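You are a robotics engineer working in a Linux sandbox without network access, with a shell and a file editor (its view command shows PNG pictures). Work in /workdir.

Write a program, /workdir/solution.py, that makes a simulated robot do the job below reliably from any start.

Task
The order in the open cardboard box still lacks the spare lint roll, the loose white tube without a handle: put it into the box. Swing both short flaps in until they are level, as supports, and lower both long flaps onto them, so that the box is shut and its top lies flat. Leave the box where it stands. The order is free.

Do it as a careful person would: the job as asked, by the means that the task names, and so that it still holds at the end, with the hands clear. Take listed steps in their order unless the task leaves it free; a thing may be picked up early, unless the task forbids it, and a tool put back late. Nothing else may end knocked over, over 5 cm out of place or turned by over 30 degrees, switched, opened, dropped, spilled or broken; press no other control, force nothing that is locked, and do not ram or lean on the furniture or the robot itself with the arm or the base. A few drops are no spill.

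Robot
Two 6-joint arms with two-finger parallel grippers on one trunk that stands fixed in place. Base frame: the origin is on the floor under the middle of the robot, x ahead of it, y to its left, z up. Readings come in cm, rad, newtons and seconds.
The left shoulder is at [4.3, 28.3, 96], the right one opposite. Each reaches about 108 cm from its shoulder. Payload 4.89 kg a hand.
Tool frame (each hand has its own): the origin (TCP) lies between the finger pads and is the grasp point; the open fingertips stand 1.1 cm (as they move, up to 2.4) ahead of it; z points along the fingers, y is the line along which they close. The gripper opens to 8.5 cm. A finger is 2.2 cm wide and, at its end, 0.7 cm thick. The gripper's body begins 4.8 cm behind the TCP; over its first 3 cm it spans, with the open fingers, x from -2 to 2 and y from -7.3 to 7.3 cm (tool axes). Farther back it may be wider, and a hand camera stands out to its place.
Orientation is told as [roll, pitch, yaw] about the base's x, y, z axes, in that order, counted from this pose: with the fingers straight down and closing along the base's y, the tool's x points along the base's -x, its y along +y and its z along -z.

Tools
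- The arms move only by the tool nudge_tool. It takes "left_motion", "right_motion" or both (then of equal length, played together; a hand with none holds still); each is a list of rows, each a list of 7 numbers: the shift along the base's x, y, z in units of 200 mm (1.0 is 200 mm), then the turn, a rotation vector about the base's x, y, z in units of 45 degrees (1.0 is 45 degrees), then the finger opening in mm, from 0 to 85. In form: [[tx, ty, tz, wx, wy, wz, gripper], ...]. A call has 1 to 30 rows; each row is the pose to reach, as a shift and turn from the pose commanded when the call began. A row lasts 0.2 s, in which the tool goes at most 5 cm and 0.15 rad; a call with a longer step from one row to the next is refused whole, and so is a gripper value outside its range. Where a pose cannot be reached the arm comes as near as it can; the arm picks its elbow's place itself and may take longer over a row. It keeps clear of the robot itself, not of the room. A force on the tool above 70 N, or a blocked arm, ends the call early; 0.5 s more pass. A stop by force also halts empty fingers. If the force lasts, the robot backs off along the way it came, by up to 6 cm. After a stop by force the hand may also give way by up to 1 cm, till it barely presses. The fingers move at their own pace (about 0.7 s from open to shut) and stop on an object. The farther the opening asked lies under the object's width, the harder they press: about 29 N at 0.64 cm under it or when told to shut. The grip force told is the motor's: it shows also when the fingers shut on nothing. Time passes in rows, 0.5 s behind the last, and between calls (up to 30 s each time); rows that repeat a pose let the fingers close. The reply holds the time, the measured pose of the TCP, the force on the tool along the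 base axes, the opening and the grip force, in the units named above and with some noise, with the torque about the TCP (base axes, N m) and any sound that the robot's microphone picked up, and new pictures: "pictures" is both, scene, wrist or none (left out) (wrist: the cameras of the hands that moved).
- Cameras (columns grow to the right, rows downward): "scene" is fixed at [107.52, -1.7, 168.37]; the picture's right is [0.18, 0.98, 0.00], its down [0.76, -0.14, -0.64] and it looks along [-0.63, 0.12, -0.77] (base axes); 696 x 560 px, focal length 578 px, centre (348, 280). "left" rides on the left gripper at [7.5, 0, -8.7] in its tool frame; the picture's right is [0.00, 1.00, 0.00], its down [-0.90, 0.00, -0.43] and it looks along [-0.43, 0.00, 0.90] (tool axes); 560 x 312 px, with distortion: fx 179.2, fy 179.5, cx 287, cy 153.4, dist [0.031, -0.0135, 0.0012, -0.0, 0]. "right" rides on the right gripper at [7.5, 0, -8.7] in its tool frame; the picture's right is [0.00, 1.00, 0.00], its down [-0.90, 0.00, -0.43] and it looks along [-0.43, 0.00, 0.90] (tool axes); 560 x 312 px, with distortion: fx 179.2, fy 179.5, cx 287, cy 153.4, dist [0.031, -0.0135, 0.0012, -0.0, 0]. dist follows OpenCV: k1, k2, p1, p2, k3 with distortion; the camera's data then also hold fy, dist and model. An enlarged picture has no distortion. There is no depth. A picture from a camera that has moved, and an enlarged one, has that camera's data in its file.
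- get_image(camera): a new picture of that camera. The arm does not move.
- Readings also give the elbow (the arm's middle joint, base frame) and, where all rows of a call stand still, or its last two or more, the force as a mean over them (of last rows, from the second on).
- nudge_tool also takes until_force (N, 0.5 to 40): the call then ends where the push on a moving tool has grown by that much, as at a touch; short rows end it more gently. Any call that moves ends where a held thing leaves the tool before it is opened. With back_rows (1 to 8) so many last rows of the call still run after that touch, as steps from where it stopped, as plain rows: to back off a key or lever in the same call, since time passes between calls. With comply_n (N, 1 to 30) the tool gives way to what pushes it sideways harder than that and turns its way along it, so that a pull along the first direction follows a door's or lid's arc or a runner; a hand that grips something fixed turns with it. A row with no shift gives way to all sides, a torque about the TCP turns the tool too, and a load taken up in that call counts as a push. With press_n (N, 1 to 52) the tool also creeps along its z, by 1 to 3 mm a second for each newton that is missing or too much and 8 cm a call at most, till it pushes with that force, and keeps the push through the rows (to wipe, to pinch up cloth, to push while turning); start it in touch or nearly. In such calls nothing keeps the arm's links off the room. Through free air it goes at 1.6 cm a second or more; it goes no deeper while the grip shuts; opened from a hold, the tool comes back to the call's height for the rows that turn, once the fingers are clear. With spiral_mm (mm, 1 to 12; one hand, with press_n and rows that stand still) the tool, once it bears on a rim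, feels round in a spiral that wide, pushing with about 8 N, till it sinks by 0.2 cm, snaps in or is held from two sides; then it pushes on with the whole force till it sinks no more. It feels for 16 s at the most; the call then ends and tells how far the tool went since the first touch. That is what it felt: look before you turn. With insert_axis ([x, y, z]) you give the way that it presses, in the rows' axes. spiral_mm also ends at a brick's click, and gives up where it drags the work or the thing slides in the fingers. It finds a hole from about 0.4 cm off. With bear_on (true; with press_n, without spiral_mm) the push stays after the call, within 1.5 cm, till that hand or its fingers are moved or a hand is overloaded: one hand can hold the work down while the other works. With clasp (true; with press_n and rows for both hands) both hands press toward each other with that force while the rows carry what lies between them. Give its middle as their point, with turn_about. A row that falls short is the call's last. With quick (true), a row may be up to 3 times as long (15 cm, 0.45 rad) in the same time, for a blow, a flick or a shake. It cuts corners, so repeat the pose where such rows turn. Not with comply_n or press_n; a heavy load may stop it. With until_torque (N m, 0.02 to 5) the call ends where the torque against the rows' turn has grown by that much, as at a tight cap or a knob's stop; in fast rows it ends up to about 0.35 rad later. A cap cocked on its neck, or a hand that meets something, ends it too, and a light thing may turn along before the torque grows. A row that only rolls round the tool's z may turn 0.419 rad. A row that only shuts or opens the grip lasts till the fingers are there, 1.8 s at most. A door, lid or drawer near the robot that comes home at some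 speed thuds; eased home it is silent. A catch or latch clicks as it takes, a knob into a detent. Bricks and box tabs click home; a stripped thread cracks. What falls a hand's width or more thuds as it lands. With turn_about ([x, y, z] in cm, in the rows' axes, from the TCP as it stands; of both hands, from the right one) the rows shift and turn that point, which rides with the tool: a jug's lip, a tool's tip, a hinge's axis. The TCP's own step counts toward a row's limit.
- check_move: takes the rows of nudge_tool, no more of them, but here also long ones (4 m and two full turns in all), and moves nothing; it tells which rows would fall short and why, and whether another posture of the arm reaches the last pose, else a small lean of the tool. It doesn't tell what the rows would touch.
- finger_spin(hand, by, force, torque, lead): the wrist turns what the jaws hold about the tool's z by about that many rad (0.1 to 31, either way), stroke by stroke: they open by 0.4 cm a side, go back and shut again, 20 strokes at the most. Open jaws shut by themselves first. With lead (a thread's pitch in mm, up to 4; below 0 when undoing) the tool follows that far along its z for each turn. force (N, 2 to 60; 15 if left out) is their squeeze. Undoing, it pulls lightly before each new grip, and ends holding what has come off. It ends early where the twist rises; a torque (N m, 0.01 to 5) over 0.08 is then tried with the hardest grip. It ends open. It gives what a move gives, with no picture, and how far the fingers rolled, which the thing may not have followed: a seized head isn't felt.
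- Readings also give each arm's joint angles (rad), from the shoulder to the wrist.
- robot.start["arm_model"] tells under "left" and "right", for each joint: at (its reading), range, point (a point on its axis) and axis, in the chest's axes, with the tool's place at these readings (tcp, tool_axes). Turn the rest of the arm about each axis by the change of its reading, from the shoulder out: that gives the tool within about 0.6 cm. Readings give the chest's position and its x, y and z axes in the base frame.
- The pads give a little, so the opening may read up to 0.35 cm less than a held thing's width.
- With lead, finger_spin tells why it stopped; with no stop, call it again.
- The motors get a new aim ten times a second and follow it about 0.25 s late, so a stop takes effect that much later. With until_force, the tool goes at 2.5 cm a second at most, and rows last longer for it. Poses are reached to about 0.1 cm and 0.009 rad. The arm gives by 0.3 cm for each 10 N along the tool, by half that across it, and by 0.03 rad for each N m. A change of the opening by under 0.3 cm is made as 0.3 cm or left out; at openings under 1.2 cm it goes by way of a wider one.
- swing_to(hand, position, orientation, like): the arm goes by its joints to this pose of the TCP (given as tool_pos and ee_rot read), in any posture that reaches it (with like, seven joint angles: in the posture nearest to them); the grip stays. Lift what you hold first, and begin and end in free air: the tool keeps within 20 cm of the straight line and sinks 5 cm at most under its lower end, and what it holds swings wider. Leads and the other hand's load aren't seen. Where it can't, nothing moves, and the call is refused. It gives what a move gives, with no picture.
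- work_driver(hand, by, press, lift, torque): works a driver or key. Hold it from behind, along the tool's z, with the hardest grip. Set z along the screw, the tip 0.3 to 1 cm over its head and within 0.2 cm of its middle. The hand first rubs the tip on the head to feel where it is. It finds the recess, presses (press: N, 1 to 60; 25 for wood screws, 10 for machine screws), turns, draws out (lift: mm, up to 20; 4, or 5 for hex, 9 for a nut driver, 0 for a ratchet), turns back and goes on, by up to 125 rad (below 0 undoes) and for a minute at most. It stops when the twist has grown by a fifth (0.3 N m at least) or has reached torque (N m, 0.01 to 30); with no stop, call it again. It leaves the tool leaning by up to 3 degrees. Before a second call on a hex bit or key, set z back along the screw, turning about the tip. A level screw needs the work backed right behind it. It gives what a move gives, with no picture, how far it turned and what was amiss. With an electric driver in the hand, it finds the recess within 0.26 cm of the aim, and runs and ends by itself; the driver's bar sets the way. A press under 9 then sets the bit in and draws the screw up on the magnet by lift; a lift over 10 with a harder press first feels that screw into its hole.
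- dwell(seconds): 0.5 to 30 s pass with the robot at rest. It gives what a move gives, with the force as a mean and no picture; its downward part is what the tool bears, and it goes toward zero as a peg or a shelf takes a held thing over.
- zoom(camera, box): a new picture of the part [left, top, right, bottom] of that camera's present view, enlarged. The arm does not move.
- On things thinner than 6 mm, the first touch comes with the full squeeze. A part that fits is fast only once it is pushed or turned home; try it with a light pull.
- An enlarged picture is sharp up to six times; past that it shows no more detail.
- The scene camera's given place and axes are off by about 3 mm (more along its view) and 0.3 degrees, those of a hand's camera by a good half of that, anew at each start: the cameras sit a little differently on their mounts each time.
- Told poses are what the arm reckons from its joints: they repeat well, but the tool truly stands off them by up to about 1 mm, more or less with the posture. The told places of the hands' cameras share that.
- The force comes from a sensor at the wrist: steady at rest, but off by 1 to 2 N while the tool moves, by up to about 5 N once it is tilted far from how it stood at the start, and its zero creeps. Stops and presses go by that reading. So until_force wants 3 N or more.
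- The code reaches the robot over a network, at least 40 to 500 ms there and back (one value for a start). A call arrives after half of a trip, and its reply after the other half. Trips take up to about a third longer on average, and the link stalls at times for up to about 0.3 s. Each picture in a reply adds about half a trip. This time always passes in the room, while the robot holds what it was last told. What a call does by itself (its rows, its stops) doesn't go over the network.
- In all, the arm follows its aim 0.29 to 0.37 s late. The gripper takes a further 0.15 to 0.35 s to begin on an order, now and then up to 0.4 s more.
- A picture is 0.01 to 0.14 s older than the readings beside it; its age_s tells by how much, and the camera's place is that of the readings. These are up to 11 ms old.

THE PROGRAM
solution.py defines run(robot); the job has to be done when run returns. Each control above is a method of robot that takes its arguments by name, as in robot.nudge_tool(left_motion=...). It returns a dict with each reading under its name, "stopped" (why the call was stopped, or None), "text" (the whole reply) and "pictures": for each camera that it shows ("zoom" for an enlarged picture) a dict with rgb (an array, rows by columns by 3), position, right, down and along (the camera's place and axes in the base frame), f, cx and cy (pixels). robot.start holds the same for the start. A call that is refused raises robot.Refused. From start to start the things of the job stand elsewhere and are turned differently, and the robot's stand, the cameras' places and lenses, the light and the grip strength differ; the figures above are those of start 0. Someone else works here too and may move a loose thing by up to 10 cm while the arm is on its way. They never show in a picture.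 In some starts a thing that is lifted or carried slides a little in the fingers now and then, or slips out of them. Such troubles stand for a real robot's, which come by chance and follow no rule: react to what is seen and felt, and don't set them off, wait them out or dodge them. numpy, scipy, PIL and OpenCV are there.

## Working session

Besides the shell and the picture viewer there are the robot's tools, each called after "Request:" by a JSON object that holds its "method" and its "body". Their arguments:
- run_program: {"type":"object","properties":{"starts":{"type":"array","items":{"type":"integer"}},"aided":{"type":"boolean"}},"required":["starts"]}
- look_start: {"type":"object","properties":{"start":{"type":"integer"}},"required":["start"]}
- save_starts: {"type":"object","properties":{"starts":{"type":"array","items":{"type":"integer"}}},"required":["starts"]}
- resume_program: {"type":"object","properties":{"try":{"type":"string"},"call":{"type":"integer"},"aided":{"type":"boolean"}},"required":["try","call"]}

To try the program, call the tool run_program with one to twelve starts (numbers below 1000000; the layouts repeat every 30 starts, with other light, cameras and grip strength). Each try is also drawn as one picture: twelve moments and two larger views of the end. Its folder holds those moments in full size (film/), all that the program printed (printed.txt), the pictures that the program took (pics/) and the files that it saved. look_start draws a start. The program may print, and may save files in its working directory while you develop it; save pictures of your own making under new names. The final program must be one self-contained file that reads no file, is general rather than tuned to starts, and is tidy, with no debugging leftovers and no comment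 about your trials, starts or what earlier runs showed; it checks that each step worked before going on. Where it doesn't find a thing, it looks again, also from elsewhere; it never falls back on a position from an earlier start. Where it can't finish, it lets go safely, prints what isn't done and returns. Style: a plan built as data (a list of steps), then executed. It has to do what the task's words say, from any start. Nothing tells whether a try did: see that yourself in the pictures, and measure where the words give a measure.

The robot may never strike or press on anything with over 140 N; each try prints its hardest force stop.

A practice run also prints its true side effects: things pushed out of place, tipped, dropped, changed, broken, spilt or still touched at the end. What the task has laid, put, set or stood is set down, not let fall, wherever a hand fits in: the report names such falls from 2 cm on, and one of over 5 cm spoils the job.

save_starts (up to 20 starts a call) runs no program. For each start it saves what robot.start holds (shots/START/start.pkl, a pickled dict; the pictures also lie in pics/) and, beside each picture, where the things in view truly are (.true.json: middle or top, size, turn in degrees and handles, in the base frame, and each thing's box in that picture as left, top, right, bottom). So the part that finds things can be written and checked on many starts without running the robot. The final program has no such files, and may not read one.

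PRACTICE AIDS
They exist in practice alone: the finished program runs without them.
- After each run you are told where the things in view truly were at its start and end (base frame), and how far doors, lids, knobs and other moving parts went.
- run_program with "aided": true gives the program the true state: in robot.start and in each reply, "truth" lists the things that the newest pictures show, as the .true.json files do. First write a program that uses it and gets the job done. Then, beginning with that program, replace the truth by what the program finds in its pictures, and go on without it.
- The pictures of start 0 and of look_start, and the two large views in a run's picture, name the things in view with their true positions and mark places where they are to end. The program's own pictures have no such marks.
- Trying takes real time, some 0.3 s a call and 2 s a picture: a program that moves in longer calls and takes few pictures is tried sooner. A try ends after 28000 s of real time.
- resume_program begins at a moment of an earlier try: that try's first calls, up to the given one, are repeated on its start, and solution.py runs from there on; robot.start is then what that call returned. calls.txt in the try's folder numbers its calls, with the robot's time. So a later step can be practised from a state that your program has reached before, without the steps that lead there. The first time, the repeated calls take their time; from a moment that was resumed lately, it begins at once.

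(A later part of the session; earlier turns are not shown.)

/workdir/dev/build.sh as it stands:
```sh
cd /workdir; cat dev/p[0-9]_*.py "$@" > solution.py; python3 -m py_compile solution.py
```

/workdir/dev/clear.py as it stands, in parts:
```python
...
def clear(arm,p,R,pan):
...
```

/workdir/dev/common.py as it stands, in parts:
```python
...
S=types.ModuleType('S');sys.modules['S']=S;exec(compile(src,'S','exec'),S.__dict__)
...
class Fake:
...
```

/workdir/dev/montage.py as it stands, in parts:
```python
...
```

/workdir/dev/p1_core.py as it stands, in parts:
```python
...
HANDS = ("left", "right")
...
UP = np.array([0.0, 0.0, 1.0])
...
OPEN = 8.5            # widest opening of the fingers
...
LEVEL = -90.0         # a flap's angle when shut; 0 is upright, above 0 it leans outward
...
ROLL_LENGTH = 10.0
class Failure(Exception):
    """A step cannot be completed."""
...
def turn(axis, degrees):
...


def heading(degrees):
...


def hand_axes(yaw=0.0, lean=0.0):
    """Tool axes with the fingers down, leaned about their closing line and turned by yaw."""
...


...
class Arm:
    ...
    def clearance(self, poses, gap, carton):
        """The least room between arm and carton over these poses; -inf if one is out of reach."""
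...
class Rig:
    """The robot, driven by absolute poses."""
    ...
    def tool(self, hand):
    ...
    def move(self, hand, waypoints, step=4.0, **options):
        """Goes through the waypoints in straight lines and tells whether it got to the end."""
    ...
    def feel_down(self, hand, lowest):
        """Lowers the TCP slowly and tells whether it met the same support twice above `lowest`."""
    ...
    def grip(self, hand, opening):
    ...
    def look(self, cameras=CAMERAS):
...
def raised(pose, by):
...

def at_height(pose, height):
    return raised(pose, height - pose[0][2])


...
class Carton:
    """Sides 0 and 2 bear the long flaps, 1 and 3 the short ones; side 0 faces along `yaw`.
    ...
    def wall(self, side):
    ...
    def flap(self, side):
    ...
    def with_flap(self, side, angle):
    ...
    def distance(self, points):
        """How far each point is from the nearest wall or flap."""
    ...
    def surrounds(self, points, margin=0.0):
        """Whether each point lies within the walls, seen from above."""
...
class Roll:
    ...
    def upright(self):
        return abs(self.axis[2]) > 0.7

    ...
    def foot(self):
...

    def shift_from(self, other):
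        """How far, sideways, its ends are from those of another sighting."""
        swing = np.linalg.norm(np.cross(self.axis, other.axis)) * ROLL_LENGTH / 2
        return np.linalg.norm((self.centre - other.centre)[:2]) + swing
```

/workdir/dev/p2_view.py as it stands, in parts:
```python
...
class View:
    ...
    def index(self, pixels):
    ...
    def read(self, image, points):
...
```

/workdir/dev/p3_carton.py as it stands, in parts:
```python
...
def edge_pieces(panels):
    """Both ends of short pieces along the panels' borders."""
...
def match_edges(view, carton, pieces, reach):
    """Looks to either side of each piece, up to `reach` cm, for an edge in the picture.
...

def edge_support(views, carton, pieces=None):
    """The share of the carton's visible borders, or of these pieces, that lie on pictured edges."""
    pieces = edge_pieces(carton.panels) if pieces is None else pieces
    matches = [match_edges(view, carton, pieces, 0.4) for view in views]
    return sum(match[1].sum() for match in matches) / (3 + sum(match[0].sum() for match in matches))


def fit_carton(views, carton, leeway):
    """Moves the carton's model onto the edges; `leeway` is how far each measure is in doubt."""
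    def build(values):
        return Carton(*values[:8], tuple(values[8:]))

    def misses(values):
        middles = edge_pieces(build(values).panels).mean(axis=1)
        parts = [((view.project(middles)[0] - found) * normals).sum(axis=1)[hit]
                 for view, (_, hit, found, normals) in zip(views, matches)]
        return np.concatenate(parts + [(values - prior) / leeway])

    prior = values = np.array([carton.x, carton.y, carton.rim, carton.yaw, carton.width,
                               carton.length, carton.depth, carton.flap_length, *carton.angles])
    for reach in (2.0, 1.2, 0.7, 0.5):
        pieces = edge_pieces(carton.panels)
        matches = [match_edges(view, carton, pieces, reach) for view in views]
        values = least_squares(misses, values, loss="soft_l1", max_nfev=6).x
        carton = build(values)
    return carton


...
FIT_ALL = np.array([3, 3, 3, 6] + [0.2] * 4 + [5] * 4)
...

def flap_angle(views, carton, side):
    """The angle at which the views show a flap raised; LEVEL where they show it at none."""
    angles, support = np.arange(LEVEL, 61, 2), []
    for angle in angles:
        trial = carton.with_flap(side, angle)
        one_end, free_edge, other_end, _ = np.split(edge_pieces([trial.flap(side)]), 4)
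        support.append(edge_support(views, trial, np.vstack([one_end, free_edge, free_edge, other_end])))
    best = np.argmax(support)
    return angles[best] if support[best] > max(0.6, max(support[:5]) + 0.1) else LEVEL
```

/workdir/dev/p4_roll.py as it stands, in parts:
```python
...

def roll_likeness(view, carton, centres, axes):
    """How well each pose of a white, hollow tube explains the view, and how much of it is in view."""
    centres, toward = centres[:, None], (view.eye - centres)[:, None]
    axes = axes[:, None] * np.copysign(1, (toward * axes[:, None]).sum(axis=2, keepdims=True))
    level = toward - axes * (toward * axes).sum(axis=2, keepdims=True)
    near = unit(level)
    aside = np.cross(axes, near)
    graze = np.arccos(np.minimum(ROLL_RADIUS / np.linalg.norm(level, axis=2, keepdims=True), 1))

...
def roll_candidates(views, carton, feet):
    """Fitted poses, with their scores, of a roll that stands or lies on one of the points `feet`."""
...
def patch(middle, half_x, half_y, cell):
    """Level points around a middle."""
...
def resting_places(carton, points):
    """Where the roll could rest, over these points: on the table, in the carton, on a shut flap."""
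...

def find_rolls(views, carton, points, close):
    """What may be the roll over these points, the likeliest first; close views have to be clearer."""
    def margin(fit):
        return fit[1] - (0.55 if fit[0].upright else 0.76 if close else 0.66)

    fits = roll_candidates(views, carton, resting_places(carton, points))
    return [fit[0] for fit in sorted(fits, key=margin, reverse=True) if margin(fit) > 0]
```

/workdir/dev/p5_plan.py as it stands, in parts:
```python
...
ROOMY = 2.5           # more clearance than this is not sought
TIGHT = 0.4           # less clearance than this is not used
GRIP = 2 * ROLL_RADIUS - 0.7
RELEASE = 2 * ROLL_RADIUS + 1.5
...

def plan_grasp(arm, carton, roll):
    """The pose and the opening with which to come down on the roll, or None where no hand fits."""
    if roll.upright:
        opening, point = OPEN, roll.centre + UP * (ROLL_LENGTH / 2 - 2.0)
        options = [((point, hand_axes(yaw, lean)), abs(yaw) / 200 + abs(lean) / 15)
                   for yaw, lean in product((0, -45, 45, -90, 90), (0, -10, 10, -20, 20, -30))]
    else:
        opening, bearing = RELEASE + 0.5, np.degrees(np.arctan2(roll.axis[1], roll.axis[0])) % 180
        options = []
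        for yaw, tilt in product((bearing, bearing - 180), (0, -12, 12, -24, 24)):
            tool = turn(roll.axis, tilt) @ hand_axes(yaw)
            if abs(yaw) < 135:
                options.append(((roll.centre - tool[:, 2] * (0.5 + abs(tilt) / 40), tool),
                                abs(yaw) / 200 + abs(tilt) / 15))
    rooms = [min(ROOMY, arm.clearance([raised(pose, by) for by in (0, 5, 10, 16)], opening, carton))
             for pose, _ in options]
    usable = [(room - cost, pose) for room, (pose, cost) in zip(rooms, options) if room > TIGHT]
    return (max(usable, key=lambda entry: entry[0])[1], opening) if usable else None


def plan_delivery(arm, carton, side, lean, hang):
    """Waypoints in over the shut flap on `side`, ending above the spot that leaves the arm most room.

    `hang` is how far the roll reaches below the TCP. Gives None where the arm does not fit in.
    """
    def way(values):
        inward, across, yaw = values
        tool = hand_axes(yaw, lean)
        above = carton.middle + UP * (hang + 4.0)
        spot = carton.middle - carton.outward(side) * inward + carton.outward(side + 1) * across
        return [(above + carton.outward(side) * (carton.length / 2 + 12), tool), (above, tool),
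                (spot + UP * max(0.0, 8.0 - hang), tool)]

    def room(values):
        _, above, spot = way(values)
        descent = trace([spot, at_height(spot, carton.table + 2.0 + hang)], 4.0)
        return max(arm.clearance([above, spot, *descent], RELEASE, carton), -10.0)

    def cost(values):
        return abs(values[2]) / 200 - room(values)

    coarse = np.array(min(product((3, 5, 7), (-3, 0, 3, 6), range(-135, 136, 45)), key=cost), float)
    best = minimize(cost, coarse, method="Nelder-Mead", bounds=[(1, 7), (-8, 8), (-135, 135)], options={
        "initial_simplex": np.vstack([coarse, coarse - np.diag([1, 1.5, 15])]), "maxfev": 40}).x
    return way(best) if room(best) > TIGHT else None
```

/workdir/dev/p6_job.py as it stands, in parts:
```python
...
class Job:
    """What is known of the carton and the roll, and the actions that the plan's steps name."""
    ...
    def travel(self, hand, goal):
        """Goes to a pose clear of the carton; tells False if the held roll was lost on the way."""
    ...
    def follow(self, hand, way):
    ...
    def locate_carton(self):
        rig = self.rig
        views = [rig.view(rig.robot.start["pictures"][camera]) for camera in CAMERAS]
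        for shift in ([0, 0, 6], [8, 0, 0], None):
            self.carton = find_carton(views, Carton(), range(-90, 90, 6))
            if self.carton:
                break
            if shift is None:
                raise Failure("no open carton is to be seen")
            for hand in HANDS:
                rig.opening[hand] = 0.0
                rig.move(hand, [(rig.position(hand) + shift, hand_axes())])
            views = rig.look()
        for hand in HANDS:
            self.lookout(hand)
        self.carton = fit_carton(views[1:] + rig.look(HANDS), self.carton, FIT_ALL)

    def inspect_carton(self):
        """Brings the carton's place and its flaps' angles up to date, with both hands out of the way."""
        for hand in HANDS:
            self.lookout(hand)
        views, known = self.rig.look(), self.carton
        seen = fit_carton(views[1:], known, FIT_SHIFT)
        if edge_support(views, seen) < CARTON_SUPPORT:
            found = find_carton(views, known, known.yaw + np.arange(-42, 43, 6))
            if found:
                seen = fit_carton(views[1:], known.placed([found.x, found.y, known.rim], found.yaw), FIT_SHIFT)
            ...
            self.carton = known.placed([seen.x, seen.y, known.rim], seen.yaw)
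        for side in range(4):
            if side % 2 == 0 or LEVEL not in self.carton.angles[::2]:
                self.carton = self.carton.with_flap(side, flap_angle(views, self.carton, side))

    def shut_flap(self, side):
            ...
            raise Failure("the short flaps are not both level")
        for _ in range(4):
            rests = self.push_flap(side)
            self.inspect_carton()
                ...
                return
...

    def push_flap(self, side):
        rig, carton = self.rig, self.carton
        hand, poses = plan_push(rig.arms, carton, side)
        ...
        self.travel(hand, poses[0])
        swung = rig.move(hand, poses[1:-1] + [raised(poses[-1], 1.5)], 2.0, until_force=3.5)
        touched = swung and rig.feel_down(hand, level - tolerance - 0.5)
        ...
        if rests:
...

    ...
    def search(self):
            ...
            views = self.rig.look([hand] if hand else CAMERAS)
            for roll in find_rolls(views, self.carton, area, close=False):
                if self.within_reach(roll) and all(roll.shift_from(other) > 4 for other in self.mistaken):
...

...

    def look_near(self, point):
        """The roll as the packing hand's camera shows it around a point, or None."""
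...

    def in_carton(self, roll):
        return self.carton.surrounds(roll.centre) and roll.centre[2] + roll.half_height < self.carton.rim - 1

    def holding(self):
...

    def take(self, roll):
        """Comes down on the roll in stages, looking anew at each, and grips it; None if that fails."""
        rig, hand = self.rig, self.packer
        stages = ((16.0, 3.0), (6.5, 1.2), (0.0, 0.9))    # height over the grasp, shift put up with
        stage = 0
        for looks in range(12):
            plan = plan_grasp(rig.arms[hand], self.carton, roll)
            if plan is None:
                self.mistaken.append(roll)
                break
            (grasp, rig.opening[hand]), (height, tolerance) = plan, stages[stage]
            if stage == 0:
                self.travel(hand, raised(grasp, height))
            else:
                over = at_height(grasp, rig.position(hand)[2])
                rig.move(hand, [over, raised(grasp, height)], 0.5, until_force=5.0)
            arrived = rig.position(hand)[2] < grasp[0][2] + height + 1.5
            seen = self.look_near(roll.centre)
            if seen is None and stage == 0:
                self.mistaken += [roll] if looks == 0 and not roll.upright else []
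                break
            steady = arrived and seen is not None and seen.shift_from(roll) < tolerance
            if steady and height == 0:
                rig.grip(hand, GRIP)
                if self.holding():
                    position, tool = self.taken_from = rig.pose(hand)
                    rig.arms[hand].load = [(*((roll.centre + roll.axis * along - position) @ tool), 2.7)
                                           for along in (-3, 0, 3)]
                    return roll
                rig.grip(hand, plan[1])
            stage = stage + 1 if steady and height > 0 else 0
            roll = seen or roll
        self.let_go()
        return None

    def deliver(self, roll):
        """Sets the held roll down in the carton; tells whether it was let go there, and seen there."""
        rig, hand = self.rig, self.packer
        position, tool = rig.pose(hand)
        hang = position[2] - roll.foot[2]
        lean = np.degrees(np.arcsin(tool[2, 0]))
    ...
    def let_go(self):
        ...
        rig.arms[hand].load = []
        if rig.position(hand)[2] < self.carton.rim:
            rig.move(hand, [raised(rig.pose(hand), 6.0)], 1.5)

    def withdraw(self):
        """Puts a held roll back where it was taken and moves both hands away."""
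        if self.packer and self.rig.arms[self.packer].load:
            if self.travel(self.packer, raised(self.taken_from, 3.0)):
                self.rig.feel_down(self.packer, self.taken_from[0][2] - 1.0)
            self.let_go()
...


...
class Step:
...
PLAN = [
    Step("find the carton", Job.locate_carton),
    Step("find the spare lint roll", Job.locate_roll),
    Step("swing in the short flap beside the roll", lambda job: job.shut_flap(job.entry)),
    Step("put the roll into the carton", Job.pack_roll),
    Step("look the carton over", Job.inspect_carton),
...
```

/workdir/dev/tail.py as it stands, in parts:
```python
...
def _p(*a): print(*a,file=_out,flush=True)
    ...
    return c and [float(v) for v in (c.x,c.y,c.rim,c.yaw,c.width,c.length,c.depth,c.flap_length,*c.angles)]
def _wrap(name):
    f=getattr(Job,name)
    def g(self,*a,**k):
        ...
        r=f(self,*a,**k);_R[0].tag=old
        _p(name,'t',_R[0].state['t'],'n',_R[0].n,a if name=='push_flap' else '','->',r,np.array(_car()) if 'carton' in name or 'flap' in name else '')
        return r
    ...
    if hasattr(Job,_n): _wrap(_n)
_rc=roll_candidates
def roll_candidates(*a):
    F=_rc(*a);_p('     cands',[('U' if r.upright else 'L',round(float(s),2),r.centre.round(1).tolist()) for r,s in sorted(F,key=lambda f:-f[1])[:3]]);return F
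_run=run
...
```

```bash
cd /workdir/dev && python3 - <<'EOF'
import re
def sub(f,a,b):
    s=open(f).read(); assert s.count(a)==1,(f,a,s.count(a)); open(f,'w').write(s.replace(a,b))
sub('p3_carton.py','''def edge_support(views, carton, pieces=None):''','''def edge_support(views, carton, pieces=None, reach=0.4):''')
sub('p3_carton.py','match_edges(view, carton, pieces, 0.4) for view in views]','match_edges(view, carton, pieces, reach) for view in views]')
s=open('p3_carton.py').read()
i=s.index('def flap_angle')
s=s[:i]+'''def flap_angle(views, carton, side):
    """A flap's angle: the known one, unless the views clearly show it at another."""
    def support_at(angle):
        trial = carton.with_flap(side, angle)
        one_end, free_edge, other_end, _ = np.split(edge_pieces([trial.flap(side)]), 4)
        return edge_support(views, trial, np.vstack([one_end, free_edge, free_edge, other_end]), 0.9)

    known, angles = carton.angles[side], np.arange(LEVEL, 61, 2)
    support = ndimage.uniform_filter1d([support_at(angle) for angle in angles], 3)
    clearly_other = support.max() > support[np.abs(angles - known) < 7].max() + 0.22
    return angles[support.argmax()] if clearly_other else known


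'''
open('p3_carton.py','w').write(s)
EOF
cat > t_wall.py <<'EOF'
from common import *
d=pickle.load(open('/workdir/shots/0/start.pkl','rb'));rig=S.Rig(Fake(d));arm=rig.arms['right']
def test(c,roll):
    arm.load=[]
    p=S.plan_grasp(arm,c,roll)
    if p is None: return ' -- '
    (pos,tool),op=p
    arm.load=[(*((roll.centre+roll.axis*a-pos)@tool),2.7) for a in(-3,0,3)]
    lean=np.degrees(np.arcsin(tool[2,0]));key=(c.x,c.y,round(lean),roll.upright)
    if key not in D: D[key]=S.plan_delivery(arm,c,3,lean,pos[2]-roll.foot[2]) is not None
    return '%3d%s'%(np.degrees(np.arccos(-tool[2,2]))+.1,' ' if D[key] else '!')
D={}
for cx,cy in((59,7),(64,17)):
    c=S.Carton(cx,cy,95.2,0,angles=(4,7,6,-90))
    for dx in(-10,0,10):
        print('carton',cx,cy,'dx',dx)
        for name,ax,h in [('U',S.UP,5)]+[('L%d'%b,S.heading(b),2.35) for b in(0,20,45,90,135,160)]:
            ext=2.35 if name=='U' else abs(ax[1])*5+abs(ax[0])*2.35
            print('  %5s'%name,' '.join(test(c,S.Roll(np.array([cx+dx,cy-20.45-ext-g,74+h]),ax)) for g in(0,1,2,3,4,6,8)))
EOF
time python3 t_wall.py
```

```text
carton 59 7 dx -10
      U  30   30   30   30   20    0    0 
     L0  --   --   --   24   24   12    0 
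    L20  --   24   24   24   12    0    0 
    L45  24   24   12    0    0    0    0 
    L90  --   --   --   --    0    0    0 
   L135  24   24   24   24   12    0    0 
   L160  --   24   24   24   12    0    0 
carton 59 7 dx 0
      U  30   30   30   30   20    0    0 
     L0  --   --   --   24   24   12    0 
    L20  --   24   24   24   12    0    0 
    L45  24   24   12    0    0    0    0 
    L90  --   --   --   --    0    0    0 
   L135  --   24   24   24   12    0    0 
   L160  --   24   24   24   12    0    0 
carton 59 7 dx 10
      U  30   30   30   30   20    0    0 
     L0  --   --   --   24   24   12    0 
    L20  --   24   24   24   12    0    0 
    L45  24   24   12    0    0    0    0 
    L90  --   --   --   --    0    0    0 
   L135  --   24   24   24   12    0    0 
   L160  --   24   24   24   12    0    0 
carton 64 17 dx -10
      U  30   30   30   30   20    0    0 
     L0  --   --   --   24   24   12    0 
    L20  --   24   24   24   12    0    0 
    L45  24   24   12    0    0    0    0 
    L90  --   --   --   --    0    0    0 
   L135  24   24   24   24   12    0    0 
   L160  --   24   24   24   12    0    0 
carton 64 17 dx 0
      U  30   30   30   30   20    0    0 
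     L0  --   --   --   24   24   12    0 
    L20  --   24   24   24   12    0    0 
    L45  24   24   12    0    0    0    0 
    L90  --   --   --   --    0    0    0 
   L135  --   24   24   24   12    0    0 
   L160  --   24   24   24   12    0    0 
carton 64 17 dx 10
      U  30   30   30   30   20    0    0 
     L0  --   --   --   24   24   12    0 
    L20  --   24   24   24   12    0    0 
    L45  24   24   12    0    0    0    0 
    L90  --   --   --   --    0    0    0 
   L135  --   24   24   24   12    0    0 
   L160  --   24   24   24   12    0    0 
real	0m29.097s
user	0m29.139s
sys	0m0.072s
```

```bash
cd /workdir/dev && cat > ed.py <<'EOF'
def sub(f,a,b):
    f='/workdir/dev/'+f;s=open(f).read(); assert s.count(a)==1,(f,a,s.count(a)); open(f,'w').write(s.replace(a,b))
def between(f,a,b,new):
    f='/workdir/dev/'+f;s=open(f).read(); assert s.count(a)==1,(a,s.count(a)); i=s.index(a); j=s.index(b,i+1) if b else len(s); open(f,'w').write(s[:i]+new+s[j:])
EOF
python3 - <<'EOF'
from ed import *
sub('p1_core.py','''def at_height(pose, height):''','''def backed(pose, by):
    return pose[0] - pose[1][:, 2] * by, pose[1]


def at_height(pose, height):''')
between('p1_core.py','    def shift_from',None,'''    def shift_from(self, other):
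        """How far its ends lie to the side of another sighting's; a shift along its axis counts less."""
        offset = (self.centre - other.centre) * [1, 1, 0]
        swing = np.linalg.norm(np.cross(self.axis, other.axis)) * ROLL_LENGTH / 2
        return np.linalg.norm(offset - 0.6 * self.axis * (offset @ self.axis)) + swing


''')
between('p4_roll.py','def find_rolls',None,'''def find_rolls(views, carton, points, needed, known=None):
    """What may be the roll over these points, the likeliest first.

    `needed` holds the least scores of a lying and of an upright roll; less does to confirm a `known` one.
    """
    def margin(fit):
        roll, score = fit
        return score - (CONFIRMING if known and roll.shift_from(known) < 2.0 else needed[roll.upright])

    fits = roll_candidates(views, carton, resting_places(carton, points))
    return [fit[0] for fit in sorted(fits, key=margin, reverse=True) if margin(fit) > 0]


''')
sub('p4_roll.py','''def roll_likeness(''','''FROM_AFAR = (0.66, 0.55)
FROM_CLOSE = (0.78, 0.60)
CONFIRMING = 0.45


def roll_likeness(''')
sub('p1_core.py','return abs(self.axis[2]) > 0.7','return bool(abs(self.axis[2]) > 0.7)')
between('p5_plan.py','def plan_grasp','def plan_delivery','''def grasp_options(roll):
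    """Ways to grip the roll, as (cost, pose, opening); the tilted ones reach it beside a wall."""
    if roll.upright:
        point = roll.centre + UP * (ROLL_LENGTH / 2 - 2.0)
        for yaw, lean in product((0, -45, 45, -90, 90), (0, -10, 10, -20, 20, -30)):
            yield abs(yaw) / 200 + abs(lean) / 15, (point, hand_axes(yaw, lean)), OPEN
        return
    bearing = np.degrees(np.arctan2(roll.axis[1], roll.axis[0])) % 180
    yaws = [yaw for yaw in (bearing, bearing - 180) if abs(yaw) < 135]
    slants = [(tilt, 0) for tilt in range(-44, 45, 11)] + [(0, -20), (0, 20)]
    for yaw, (tilt, lean), along in product(yaws, slants, (0, -2.5, 2.5)):
        tool = turn(roll.axis, tilt) @ hand_axes(yaw, lean)
        point = roll.centre + roll.axis * along - tool[:, 2] * (0.5 + abs(tilt) / 27)
        yield abs(yaw) / 200 + abs(tilt + lean) / 15 + abs(along) / 4, (point, tool), 6.7 - abs(tilt) / 40


def plan_grasp(arm, carton, roll):
    """The pose and the opening with which to come at the roll, or None where no hand fits."""
    best, best_merit = None, -np.inf
    for cost, pose, opening in sorted(grasp_options(roll), key=lambda option: option[0]):
        if ROOMY - cost < best_merit:
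            break
        room = min(ROOMY, arm.clearance([backed(pose, by) for by in (0, 5, 10, 16)], opening, carton))
        merit = room - cost - 5 * max(0.0, TIGHT - room)
        if room > GRAZING and merit > best_merit:
            best, best_merit = (pose, opening), merit
    return best


''')
sub('p5_plan.py','''TIGHT = 0.4           # less clearance than this is not used
''','''TIGHT = 0.4           # less clearance than this is avoided
GRAZING = -1.0        # the balls overstate a fingertip's thickness by about this much
''')
sub('p6_job.py','''        for _ in range(4):
            rests = self.push_flap(side)''','''        for force in (4.5, 5.5, 7.0, 9.0):
            rests = self.push_flap(side, force)''')
sub('p6_job.py','''    def push_flap(self, side):
''','''    def push_flap(self, side, force):
        """Swings a flap in with at most this force (N) and tells whether it then rests at the rim."""
''')
sub('p6_job.py','2.0, until_force=3.5)','2.0, until_force=force)')
sub('p6_job.py','''        self.carton = fit_carton(views[1:] + rig.look(HANDS), self.carton, FIT_ALL)
''','''        views += rig.look(HANDS)
        self.read_flaps(views)
        self.carton = fit_carton(views[1:], self.carton, FIT_ALL)
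''')
sub('p6_job.py','''        for side in range(4):
            if side % 2 == 0 or''','''        self.read_flaps(views)

    def read_flaps(self, views):
        """Notes the angles of the flaps that no long flap covers."""
        for side in range(4):
            if side % 2 == 0 or''')
sub('p6_job.py','area, close=False)','area, FROM_AFAR)')
between('p6_job.py','    def look_near','    def in_carton','''    def look_near(self, point, known=None):
        """The roll as the packing hand's camera shows it around a point, or None."""
        views = self.rig.look([self.packer])
        rolls = find_rolls(views, self.carton, patch(point, 16, 16, 0.7), FROM_CLOSE, known)
        return rolls[0] if rolls else None

''')
between('p6_job.py','    def take','    def withdraw','''    def take(self, roll):
        """Comes at the roll in stages, looking anew at each, and grips it; None if that fails."""
        rig, hand = self.rig, self.packer
        stages = ((16.0, 3.0), (6.5, 1.2), (0.0, 0.9))    # distance from the grasp, shift put up with
        stage, confirmed = 0, False
        for _ in range(12):
            plan = plan_grasp(rig.arms[hand], self.carton, roll)
            if plan is None:
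                break
            (grasp, rig.opening[hand]), (distance, tolerance) = plan, stages[stage]
            goal = backed(grasp, distance)
            if stage == 0:
                self.travel(hand, goal)
            else:
                rig.move(hand, [backed(grasp, stages[stage - 1][0]), goal], 0.5, until_force=5.0)
            arrived = np.linalg.norm(rig.position(hand) - goal[0]) < 1.5
            seen = self.look_near(roll.centre, roll if confirmed else None)
            if seen is None and stage == 0:
                break
            steady = arrived and seen is not None and seen.shift_from(roll) < tolerance
            if steady and distance == 0 and self.grip_roll(roll):
                return roll
            if steady and distance > 0:
                stage += 1
            elif stage > 0:
                self.let_go()
                stage = 0
            roll, confirmed = seen or roll, True
        if not confirmed:
            self.mistaken.append(roll)
        self.let_go()
        return None

    def grip_roll(self, roll):
        """Shuts the fingers gently and tells whether they hold the roll."""
        rig, hand = self.rig, self.packer
        rig.grip(hand, GRIP)
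        if not self.holding():
            return False
        position, tool = self.taken_from = rig.pose(hand)
        rig.arms[hand].load = [(*((roll.centre + roll.axis * along - position) @ tool), 2.7)
                               for along in (-3, 0, 3)]
        return True

    def deliver(self, roll):
        """Sets the held roll down in the carton; tells whether it left the hand there, and is seen there."""
        rig, hand, carton = self.rig, self.packer, self.carton
        position, tool = self.taken_from
        hang = position[2] - roll.foot[2]
        way = plan_delivery(rig.arms[hand], carton, self.entry, np.degrees(np.arcsin(tool[2, 0])), hang)
        if way is None:
            raise Failure("the arm does not fit into the carton")
        gate, above, spot = way
        free = backed(self.taken_from, 4.0)
        carried = (self.follow(hand, [free, at_height(free, gate[0][2])])
                   and self.travel(hand, above if carton.surrounds(position) else gate)
                   and self.follow(hand, [above, spot]))
        if carried and not rig.feel_down(hand, carton.table + hang - 1.0) and self.holding():
            raise Failure("no support is felt in the carton")
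        at_rim = at_height(rig.pose(hand), carton.rim)[0]
        self.let_go()
        if not carton.surrounds(at_rim) or carton.distance(at_rim[None])[0] < 2.0:
            return False, False
        self.follow(hand, [at_height(rig.pose(hand), max(spot[0][2], rig.position(hand)[2])), above])
        seen = self.look_near(carton.middle)
        self.follow(hand, [gate] if carried else [])
        return True, seen is not None and self.in_carton(seen)

    def let_go(self):
        """Opens the packing hand and draws it back off the roll."""
        rig, hand = self.rig, self.packer
        rig.grip(hand, max(RELEASE, rig.opening[hand]))
        rig.arms[hand].load = []
        draw = raised if self.carton.surrounds(rig.position(hand)) else backed
        rig.move(hand, [draw(rig.pose(hand), 6.0)], 1.5)

''')
sub('p6_job.py','''            if self.travel(self.packer, raised(self.taken_from, 3.0)):
''','''            if self.travel(self.packer, backed(self.taken_from, 3.0)):
''')
EOF
sed -i 's/for cx,cy in((59,7),(64,17))/for cx,cy in((64,12),)/; s/for dx in(-10,0,10)/for dx in(-8,8)/' t_wall.py; time python3 t_wall.py
```

```text
carton 64 12 dx -8
      U  30   30   30   30   20    0    0 
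     L0  44   44   44   33   22   11    0 
    L20  44   33   22   11   11    0    0 
    L45  11   11    0    0    0    0    0 
    L90  20   20    0    0    0    0    0 
   L135  33   20   11   20    0    0    0 
   L160  44   33   22   11   11    0    0 
carton 64 12 dx 8
      U  30   30   30   30   20    0    0 
     L0  44   44   44   33   22   11    0 
    L20  44   33   22   11   11    0    0 
    L45  11   11    0    0    0    0    0 
    L90  20   20    0    0    0    0    0 
   L135  33   20   11   20    0    0    0 
   L160  44   33   22   11   11    0    0 
real	0m19.416s
user	0m19.263s
sys	0m0.114s
```

```bash
cd /workdir/dev && python3 - <<'EOF'
from ed import *
sub('p6_job.py','''        draw = raised if self.carton.surrounds(rig.position(hand)) else backed
        rig.move(hand, [draw(rig.pose(hand), 6.0)], 1.5)
''','''        if rig.position(hand)[2] < self.carton.rim:
            draw = raised if self.carton.surrounds(rig.position(hand)) else backed
            rig.move(hand, [draw(rig.pose(hand), 6.0)], 1.5)
''')
sub('tail.py',"""'->',r,np""","""'->',(r.centre,r.axis) if isinstance(r,Roll) else r,_tr() if name in('take','deliver','search') else '',np""")
sub('tail.py',"def _wrap(name):","""def _tr():
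    t=_R[0].truth.get('spare lint roll');return 'TRUE %s'%t['middle'] if t else ''
def _wrap(name):""")
sub('tail.py',"[:3]]);return F","[:2]]);return F")
sub('tail.py',"_rc=roll_candidates","""PLAN[:]=[Step(s.words,getattr(Job,s.action.__name__,s.action)) for s in PLAN]
_pg=plan_grasp
def plan_grasp(*a):
    p=_pg(*a)
    if p is None or abs(p[0][1][2,2])<.99: _p('     grasp',p and (p[0][0],np.degrees(np.arccos(-p[0][1][2,2])).round(),p[1]))
    return p
_rc=roll_candidates""")
EOF
cat > stage.py <<'EOF'


# ---- staging harness (aided runs only)
_CASES={(73.6,-33.3):('L',0,0,0.5),(66.7,-49.3):('L',90,-5,0.7),(56.8,-27.2):('U',0,3,0.5),(71.4,-53.0):('UF',0,2,0),
        (56.2,-45.8):('LF',70,-3,0),(69.3,-43.3):('DROP',0,0,0),(62.4,-53.6):('DROP',0,0,-4.5),(52.4,-22.0):('L',20,6,1.0),
        (60.8,-43.2):('L',0,-6,3.0),(73.8,-35.5):('LF',10,4,0),(54.0,-36.0):('DROP',0,0,-20.5),(74.9,-32.3):('DROP',0,0,-24),(62.9,-31.3):('L',150,0,0.5),
        (59.7,-41.8):('DROP',0,0,-22),(60.6,-22.4):('UF',0,-11,0),(73.1,-26.7):('LF',90,11,0)}
_C=[]
def prepare(rec):
    m=rec.truth['spare lint roll']['middle'] if 'spare lint roll' in rec.truth else None
    _C[:]=[_CASES[min(_CASES,key=lambda k:abs(k[0]-m[0])+abs(k[1]-m[1]))]];_p('CASE',_C)
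_dl=Job.deliver
def _deliver(self,roll):
    if not _C: return _dl(self,roll)
    kind,b,dx,g=_C[0];rig,h,c=self.rig,self.packer,self.carton
    pos,tool=self.taken_from
    if kind[0]=='L' and roll.upright:
        self.follow(h,[raised(rig.pose(h),3),(np.array([62,c.y-48,pos[2]+3]),hand_axes())])
        R=turn([1,0,0],-38);foot=np.array([62,c.y-48,c.table+1.9])
        self.follow(h,[(foot+R@UP*8,R@hand_axes())]);rig.opening[h]=8.5;self.let_go();_p('   toppled');return False,False
    _C.clear()
    if kind=='DROP':
        self.follow(h,[at_height(rig.pose(h),c.rim+12)]);self.travel(h,(c.middle+[0,-33,12],hand_axes(90)));self.follow(h,[(c.middle+[dx,g,12],hand_axes(90))])
        rig.opening[h]=8.5;self.let_go();_p('   dropped');self.look_near(c.middle);return False,False
    ax=UP if kind[0]=='U' else heading(b);hh=5 if kind[0]=='U' else 2.35
    ext=2.35 if kind[0]=='U' else abs(ax[1])*5+abs(ax[0])*2.35
    goal=Roll(np.array([c.x+dx,c.y-12.5,c.rim-.25+hh]) if kind[-1]=='F' else np.array([c.x+dx,c.y-20.45-ext-g,c.table+hh]),ax)
    load=rig.arms[h].load;rig.arms[h].load=[]
    (p2,t2),op=plan_grasp(rig.arms[h],c,goal);rig.arms[h].load=load
    p2=goal.centre-t2@((roll.centre-pos)@tool)
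    self.follow(h,[raised(rig.pose(h),6)]);self.travel(h,backed(raised((p2,t2),1),10));rig.move(h,[raised((p2,t2),1)],.5,until_force=5)
    rig.feel_down(h,p2[2]-.7);rig.grip(h,op);rig.arms[h].load=[];rig.move(h,[backed(rig.pose(h),12)],1.5);_p('   staged',goal)
    return False,False
Job.deliver=_deliver
EOF
python3 - <<'EOF'
import pickle
L=pickle.load(open('/workdir/runs/006_start3/log.pkl','rb'));print(L[0]['truth']['spare lint roll'])
EOF
cd ..; sh dev/build.sh dev/tail.py dev/stage.py
```

```text
{'name': 'spare lint roll', 'centre': [64.9, -48.1, 79.0], 'size': [4.7, 4.7, 10.0], 'yaw': 175.0, 'tilt': 0, 'foot_top_z': [74.0, 84.0]}
```

```bash
cd /workdir && sed -i "s/\['middle'\]/['centre']/" dev/stage.py dev/tail.py && sh dev/build.sh dev/tail.py dev/stage.py
```

```text
(no output)
```

Request:
{"method": "run_program", "body": {"starts": [61,62,64,65,66,67], "aided": true}}

```text
start 61: the program ran to its end; ended at 328 s after 109 calls; force stops 0; side effects: none; picture: runs/010_start61/film.png
truly, at the start (base frame, cm): spare lint roll middle [73.6, -33.3, 79.0], turned 13.0 degrees; carton top [64.0, 12.0, 74.6], turned -90.0 degrees; dispatch carton left flap middle [64.0, 33.1, 102.5], turned to 7.0 degrees (shut -90.0, open 60.0); dispatch carton right flap middle [64.0, -8.9, 102.6], turned to 5.0 degrees (shut -90.0, open 60.0); dispatch carton back flap middle [80.2, 12.0, 103.0], turned to 4.0 degrees (shut -90.0, open 60.0); dispatch carton front flap middle [47.5, 12.0, 103.0], turned to 6.0 degrees (shut -90.0, open 60.0)
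truly, at the end (base frame, cm): dispatch carton left flap middle [64.0, 25.2, 94.7], turned to -90.0 degrees (shut -90.0, open 60.0); dispatch carton right flap middle [64.0, 0.5, 94.7], turned to -90.0 degrees (shut -90.0, open 60.0); dispatch carton back flap middle [71.9, 12.8, 95.2], turned to -90.0 degrees (shut -90.0, open 60.0); dispatch carton front flap middle [56.1, 12.8, 95.2], turned to -90.0 degrees (shut -90.0, open 60.0)
truly, parts that move: dispatch carton left flap turns from -90 (shut) to 60 (open) degrees: 7 at the start, -90 to 7.1 on the way, -90 at the end; dispatch carton right flap turns from -90 (shut) to 60 (open) degrees: 5 at the start, -90 to 5 on the way, -90 at the end; dispatch carton back flap turns from -90 (shut) to 60 (open) degrees: 4 at the start, -90 to 4.1 on the way, -90 at the end; dispatch carton front flap turns from -90 (shut) to 60 (open) degrees: 6 at the start, -90 to 6.1 on the way, -90 at the end; kitchen scale tare button slides from 0 (shut) to 2 (open) mm: -0 at the start, -0 to -0 on the way, -0 at the end
Done: the roll is in the carton and all four flaps lie level.

start 62: the program ran to its end; ended at 300 s after 115 calls; force stops 0; side effects: none; picture: runs/010_start62/film.png
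truly, at the start (base frame, cm): spare lint roll middle [66.7, -49.3, 79.0], turned 160.0 degrees; carton top [59.0, 7.0, 74.6], turned -90.0 degrees; dispatch carton left flap middle [59.0, 28.1, 102.5], turned to 7.0 degrees (shut -90.0, open 60.0); dispatch carton right flap middle [59.0, -13.9, 102.6], turned to 5.0 degrees (shut -90.0, open 60.0); dispatch carton back flap middle [75.2, 7.0, 103.0], turned to 4.0 degrees (shut -90.0, open 60.0); dispatch carton front flap middle [42.5, 7.0, 103.0], turned to 6.0 degrees (shut -90.0, open 60.0)
truly, at the end (base frame, cm): dispatch carton left flap middle [59.0, 19.3, 94.8], turned to -90.0 degrees (shut -90.0, open 60.0); dispatch carton right flap middle [59.0, -5.4, 94.8], turned to -90.0 degrees (shut -90.0, open 60.0); dispatch carton back flap middle [66.9, 7.0, 95.2], turned to -90.0 degrees (shut -90.0, open 60.0); dispatch carton front flap middle [51.1, 7.0, 95.2], turned to -90.0 degrees (shut -90.0, open 60.0)
truly, parts that move: dispatch carton left flap turns from -90 (shut) to 60 (open) degrees: 7 at the start, -90 to 7 on the way, -90 at the end; dispatch carton right flap turns from -90 (shut) to 60 (open) degrees: 5 at the start, -90 to 5 on the way, -90 at the end; dispatch carton back flap turns from -90 (shut) to 60 (open) degrees: 4 at the start, -90 to 4 on the way, -90 at the end; dispatch carton front flap turns from -90 (shut) to 60 (open) degrees: 6 at the start, -90 to 6.1 on the way, -90 at the end; kitchen scale tare button slides from 0 (shut) to 2 (open) mm: -0 at the start, -0 to -0 on the way, -0 at the end
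Done: the roll is in the carton and all four flaps lie level.

start 64: the program ran to its end; ended at 295 s after 96 calls; force stops 0; side effects: none; picture: runs/010_start64/film.png
truly, at the start (base frame, cm): spare lint roll middle [56.8, -27.2, 79.0], turned -41.0 degrees; dispatch carton left flap middle [64.0, 28.2, 102.5], turned to 7.0 degrees (shut -90.0, open 60.0); dispatch carton right flap middle [64.0, -13.9, 102.6], turned to 5.0 degrees (shut -90.0, open 60.0); dispatch carton back flap middle [80.2, 7.0, 103.0], turned to 4.0 degrees (shut -90.0, open 60.0); dispatch carton front flap middle [47.5, 7.0, 103.0], turned to 6.0 degrees (shut -90.0, open 60.0)
truly, at the end (base frame, cm): dispatch carton left flap middle [64.2, 19.5, 94.7], turned to -90.0 degrees (shut -90.0, open 60.0); dispatch carton right flap middle [64.2, -5.2, 94.7], turned to -90.0 degrees (shut -90.0, open 60.0); dispatch carton back flap middle [72.1, 7.1, 95.2], turned to -90.0 degrees (shut -90.0, open 60.0); dispatch carton front flap middle [56.3, 7.1, 95.2], turned to -90.0 degrees (shut -90.0, open 60.0)
truly, parts that move: dispatch carton left flap turns from -90 (shut) to 60 (open) degrees: 7 at the start, -90 to 7.1 on the way, -90 at the end; dispatch carton right flap turns from -90 (shut) to 60 (open) degrees: 5 at the start, -90 to 5 on the way, -90 at the end; dispatch carton back flap turns from -90 (shut) to 60 (open) degrees: 4 at the start, -90 to 4.1 on the way, -90 at the end; dispatch carton front flap turns from -90 (shut) to 60 (open) degrees: 6 at the start, -90 to 6.1 on the way, -90 at the end
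Done: the roll is in the carton and all four flaps lie level.

start 65: the program ran to its end; ended at 249 s after 93 calls; force stops 0; side effects: none; picture: runs/010_start65/film.png
truly, at the start (base frame, cm): spare lint roll middle [71.4, -53.0, 79.0], turned 157.0 degrees; carton top [64.0, 12.0, 74.6], turned -90.0 degrees; dispatch carton left flap middle [64.0, 33.1, 102.5], turned to 7.0 degrees (shut -90.0, open 60.0); dispatch carton right flap middle [64.0, -8.9, 102.6], turned to 5.0 degrees (shut -90.0, open 60.0); dispatch carton back flap middle [80.2, 12.0, 103.0], turned to 4.0 degrees (shut -90.0, open 60.0); dispatch carton front flap middle [47.5, 12.0, 103.0], turned to 6.0 degrees (shut -90.0, open 60.0); dispatch carton middle [64.0, 12.0, 84.3], turned -90.0 degrees
truly, at the end (base frame, cm): dispatch carton left flap middle [64.0, 24.3, 94.7], turned to -90.0 degrees (shut -90.0, open 60.0); dispatch carton right flap middle [64.0, -0.4, 94.7], turned to -90.0 degrees (shut -90.0, open 60.0); dispatch carton back flap middle [71.9, 12.0, 95.2], turned to -90.0 degrees (shut -90.0, open 60.0); dispatch carton front flap middle [56.1, 12.0, 95.2], turned to -90.0 degrees (shut -90.0, open 60.0)
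truly, parts that move: dispatch carton left flap turns from -90 (shut) to 60 (open) degrees: 7 at the start, -90 to 7.1 on the way, -90 at the end; dispatch carton right flap turns from -90 (shut) to 60 (open) degrees: 5 at the start, -90 to 5 on the way, -90 at the end; dispatch carton back flap turns from -90 (shut) to 60 (open) degrees: 4 at the start, -90 to 4.1 on the way, -90 at the end; dispatch carton front flap turns from -90 (shut) to 60 (open) degrees: 6 at the start, -90 to 6.1 on the way, -90 at the end; kitchen scale tare button slides from 0 (shut) to 2 (open) mm: -0 at the start, -0 to -0 on the way, -0 at the end
Done: the roll is in the carton and all four flaps lie level.

start 66: the program ran to its end; ended at 307 s after 110 calls; force stops 0; side effects: none; picture: runs/010_start66/film.png
truly, at the start (base frame, cm): spare lint roll middle [56.2, -45.8, 79.0], turned -71.0 degrees; dispatch carton left flap middle [64.0, 33.1, 102.5], turned to 7.0 degrees (shut -90.0, open 60.0); dispatch carton right flap middle [64.0, -8.9, 102.6], turned to 5.0 degrees (shut -90.0, open 60.0); dispatch carton back flap middle [80.2, 12.0, 103.0], turned to 4.0 degrees (shut -90.0, open 60.0); dispatch carton front flap middle [47.5, 12.0, 103.0], turned to 6.0 degrees (shut -90.0, open 60.0)
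truly, at the end (base frame, cm): dispatch carton left flap middle [64.0, 24.3, 94.7], turned to -90.0 degrees (shut -90.0, open 60.0); dispatch carton right flap middle [64.0, -0.4, 94.7], turned to -90.0 degrees (shut -90.0, open 60.0); dispatch carton back flap middle [71.9, 12.0, 95.2], turned to -90.0 degrees (shut -90.0, open 60.0); dispatch carton front flap middle [56.1, 12.0, 95.2], turned to -90.0 degrees (shut -90.0, open 60.0)
truly, parts that move: dispatch carton left flap turns from -90 (shut) to 60 (open) degrees: 7 at the start, -90 to 7.1 on the way, -90 at the end; dispatch carton right flap turns from -90 (shut) to 60 (open) degrees: 5 at the start, -90 to 5 on the way, -90 at the end; dispatch carton back flap turns from -90 (shut) to 60 (open) degrees: 4 at the start, -90 to 4.1 on the way, -90 at the end; dispatch carton front flap turns from -90 (shut) to 60 (open) degrees: 6 at the start, -90 to 6.1 on the way, -90 at the end; kitchen scale tare button slides from 0 (shut) to 2 (open) mm: -0 at the start, -0 to -0 on the way, -0 at the end
Done: the roll is in the carton and all four flaps lie level.

start 67: the program ran to its end; ended at 257 s after 96 calls; force stops 0; side effects: spare roll was dropped, not set down; spare lint roll was let fall 22 cm into its place; picture: runs/010_start67/film.png
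truly, at the start (base frame, cm): spare lint roll middle [69.3, -43.3, 79.0], turned 76.0 degrees; carton top [59.0, 7.0, 74.6], turned -90.0 degrees; dispatch carton left flap middle [59.0, 28.1, 102.5], turned to 7.0 degrees (shut -90.0, open 60.0); dispatch carton right flap middle [59.0, -13.9, 102.6], turned to 5.0 degrees (shut -90.0, open 60.0); dispatch carton back flap middle [75.2, 7.0, 103.0], turned to 4.0 degrees (shut -90.0, open 60.0); dispatch carton front flap middle [42.5, 7.0, 103.0], turned to 6.0 degrees (shut -90.0, open 60.0)
truly, at the end (base frame, cm): dispatch carton left flap middle [59.0, 19.3, 94.8], turned to -90.0 degrees (shut -90.0, open 60.0); dispatch carton right flap middle [59.0, -5.4, 94.8], turned to -90.0 degrees (shut -90.0, open 60.0); dispatch carton back flap middle [66.9, 7.0, 95.2], turned to -90.0 degrees (shut -90.0, open 60.0); dispatch carton front flap middle [51.1, 7.0, 95.2], turned to -90.0 degrees (shut -90.0, open 60.0)
truly, parts that move: dispatch carton left flap turns from -90 (shut) to 60 (open) degrees: 7 at the start, -90 to 7 on the way, -90 at the end; dispatch carton right flap turns from -90 (shut) to 60 (open) degrees: 5 at the start, -90 to 5 on the way, -90 at the end; dispatch carton back flap turns from -90 (shut) to 60 (open) degrees: 4 at the start, -90 to 4 on the way, -90 at the end; dispatch carton front flap turns from -90 (shut) to 60 (open) degrees: 6 at the start, -90 to 6.1 on the way, -90 at the end; kitchen scale tare button slides from 0 (shut) to 2 (open) mm: -0 at the start, -0 to -0 on the way, -0 at the end
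Done: the roll is in the carton and all four flaps lie level.
```

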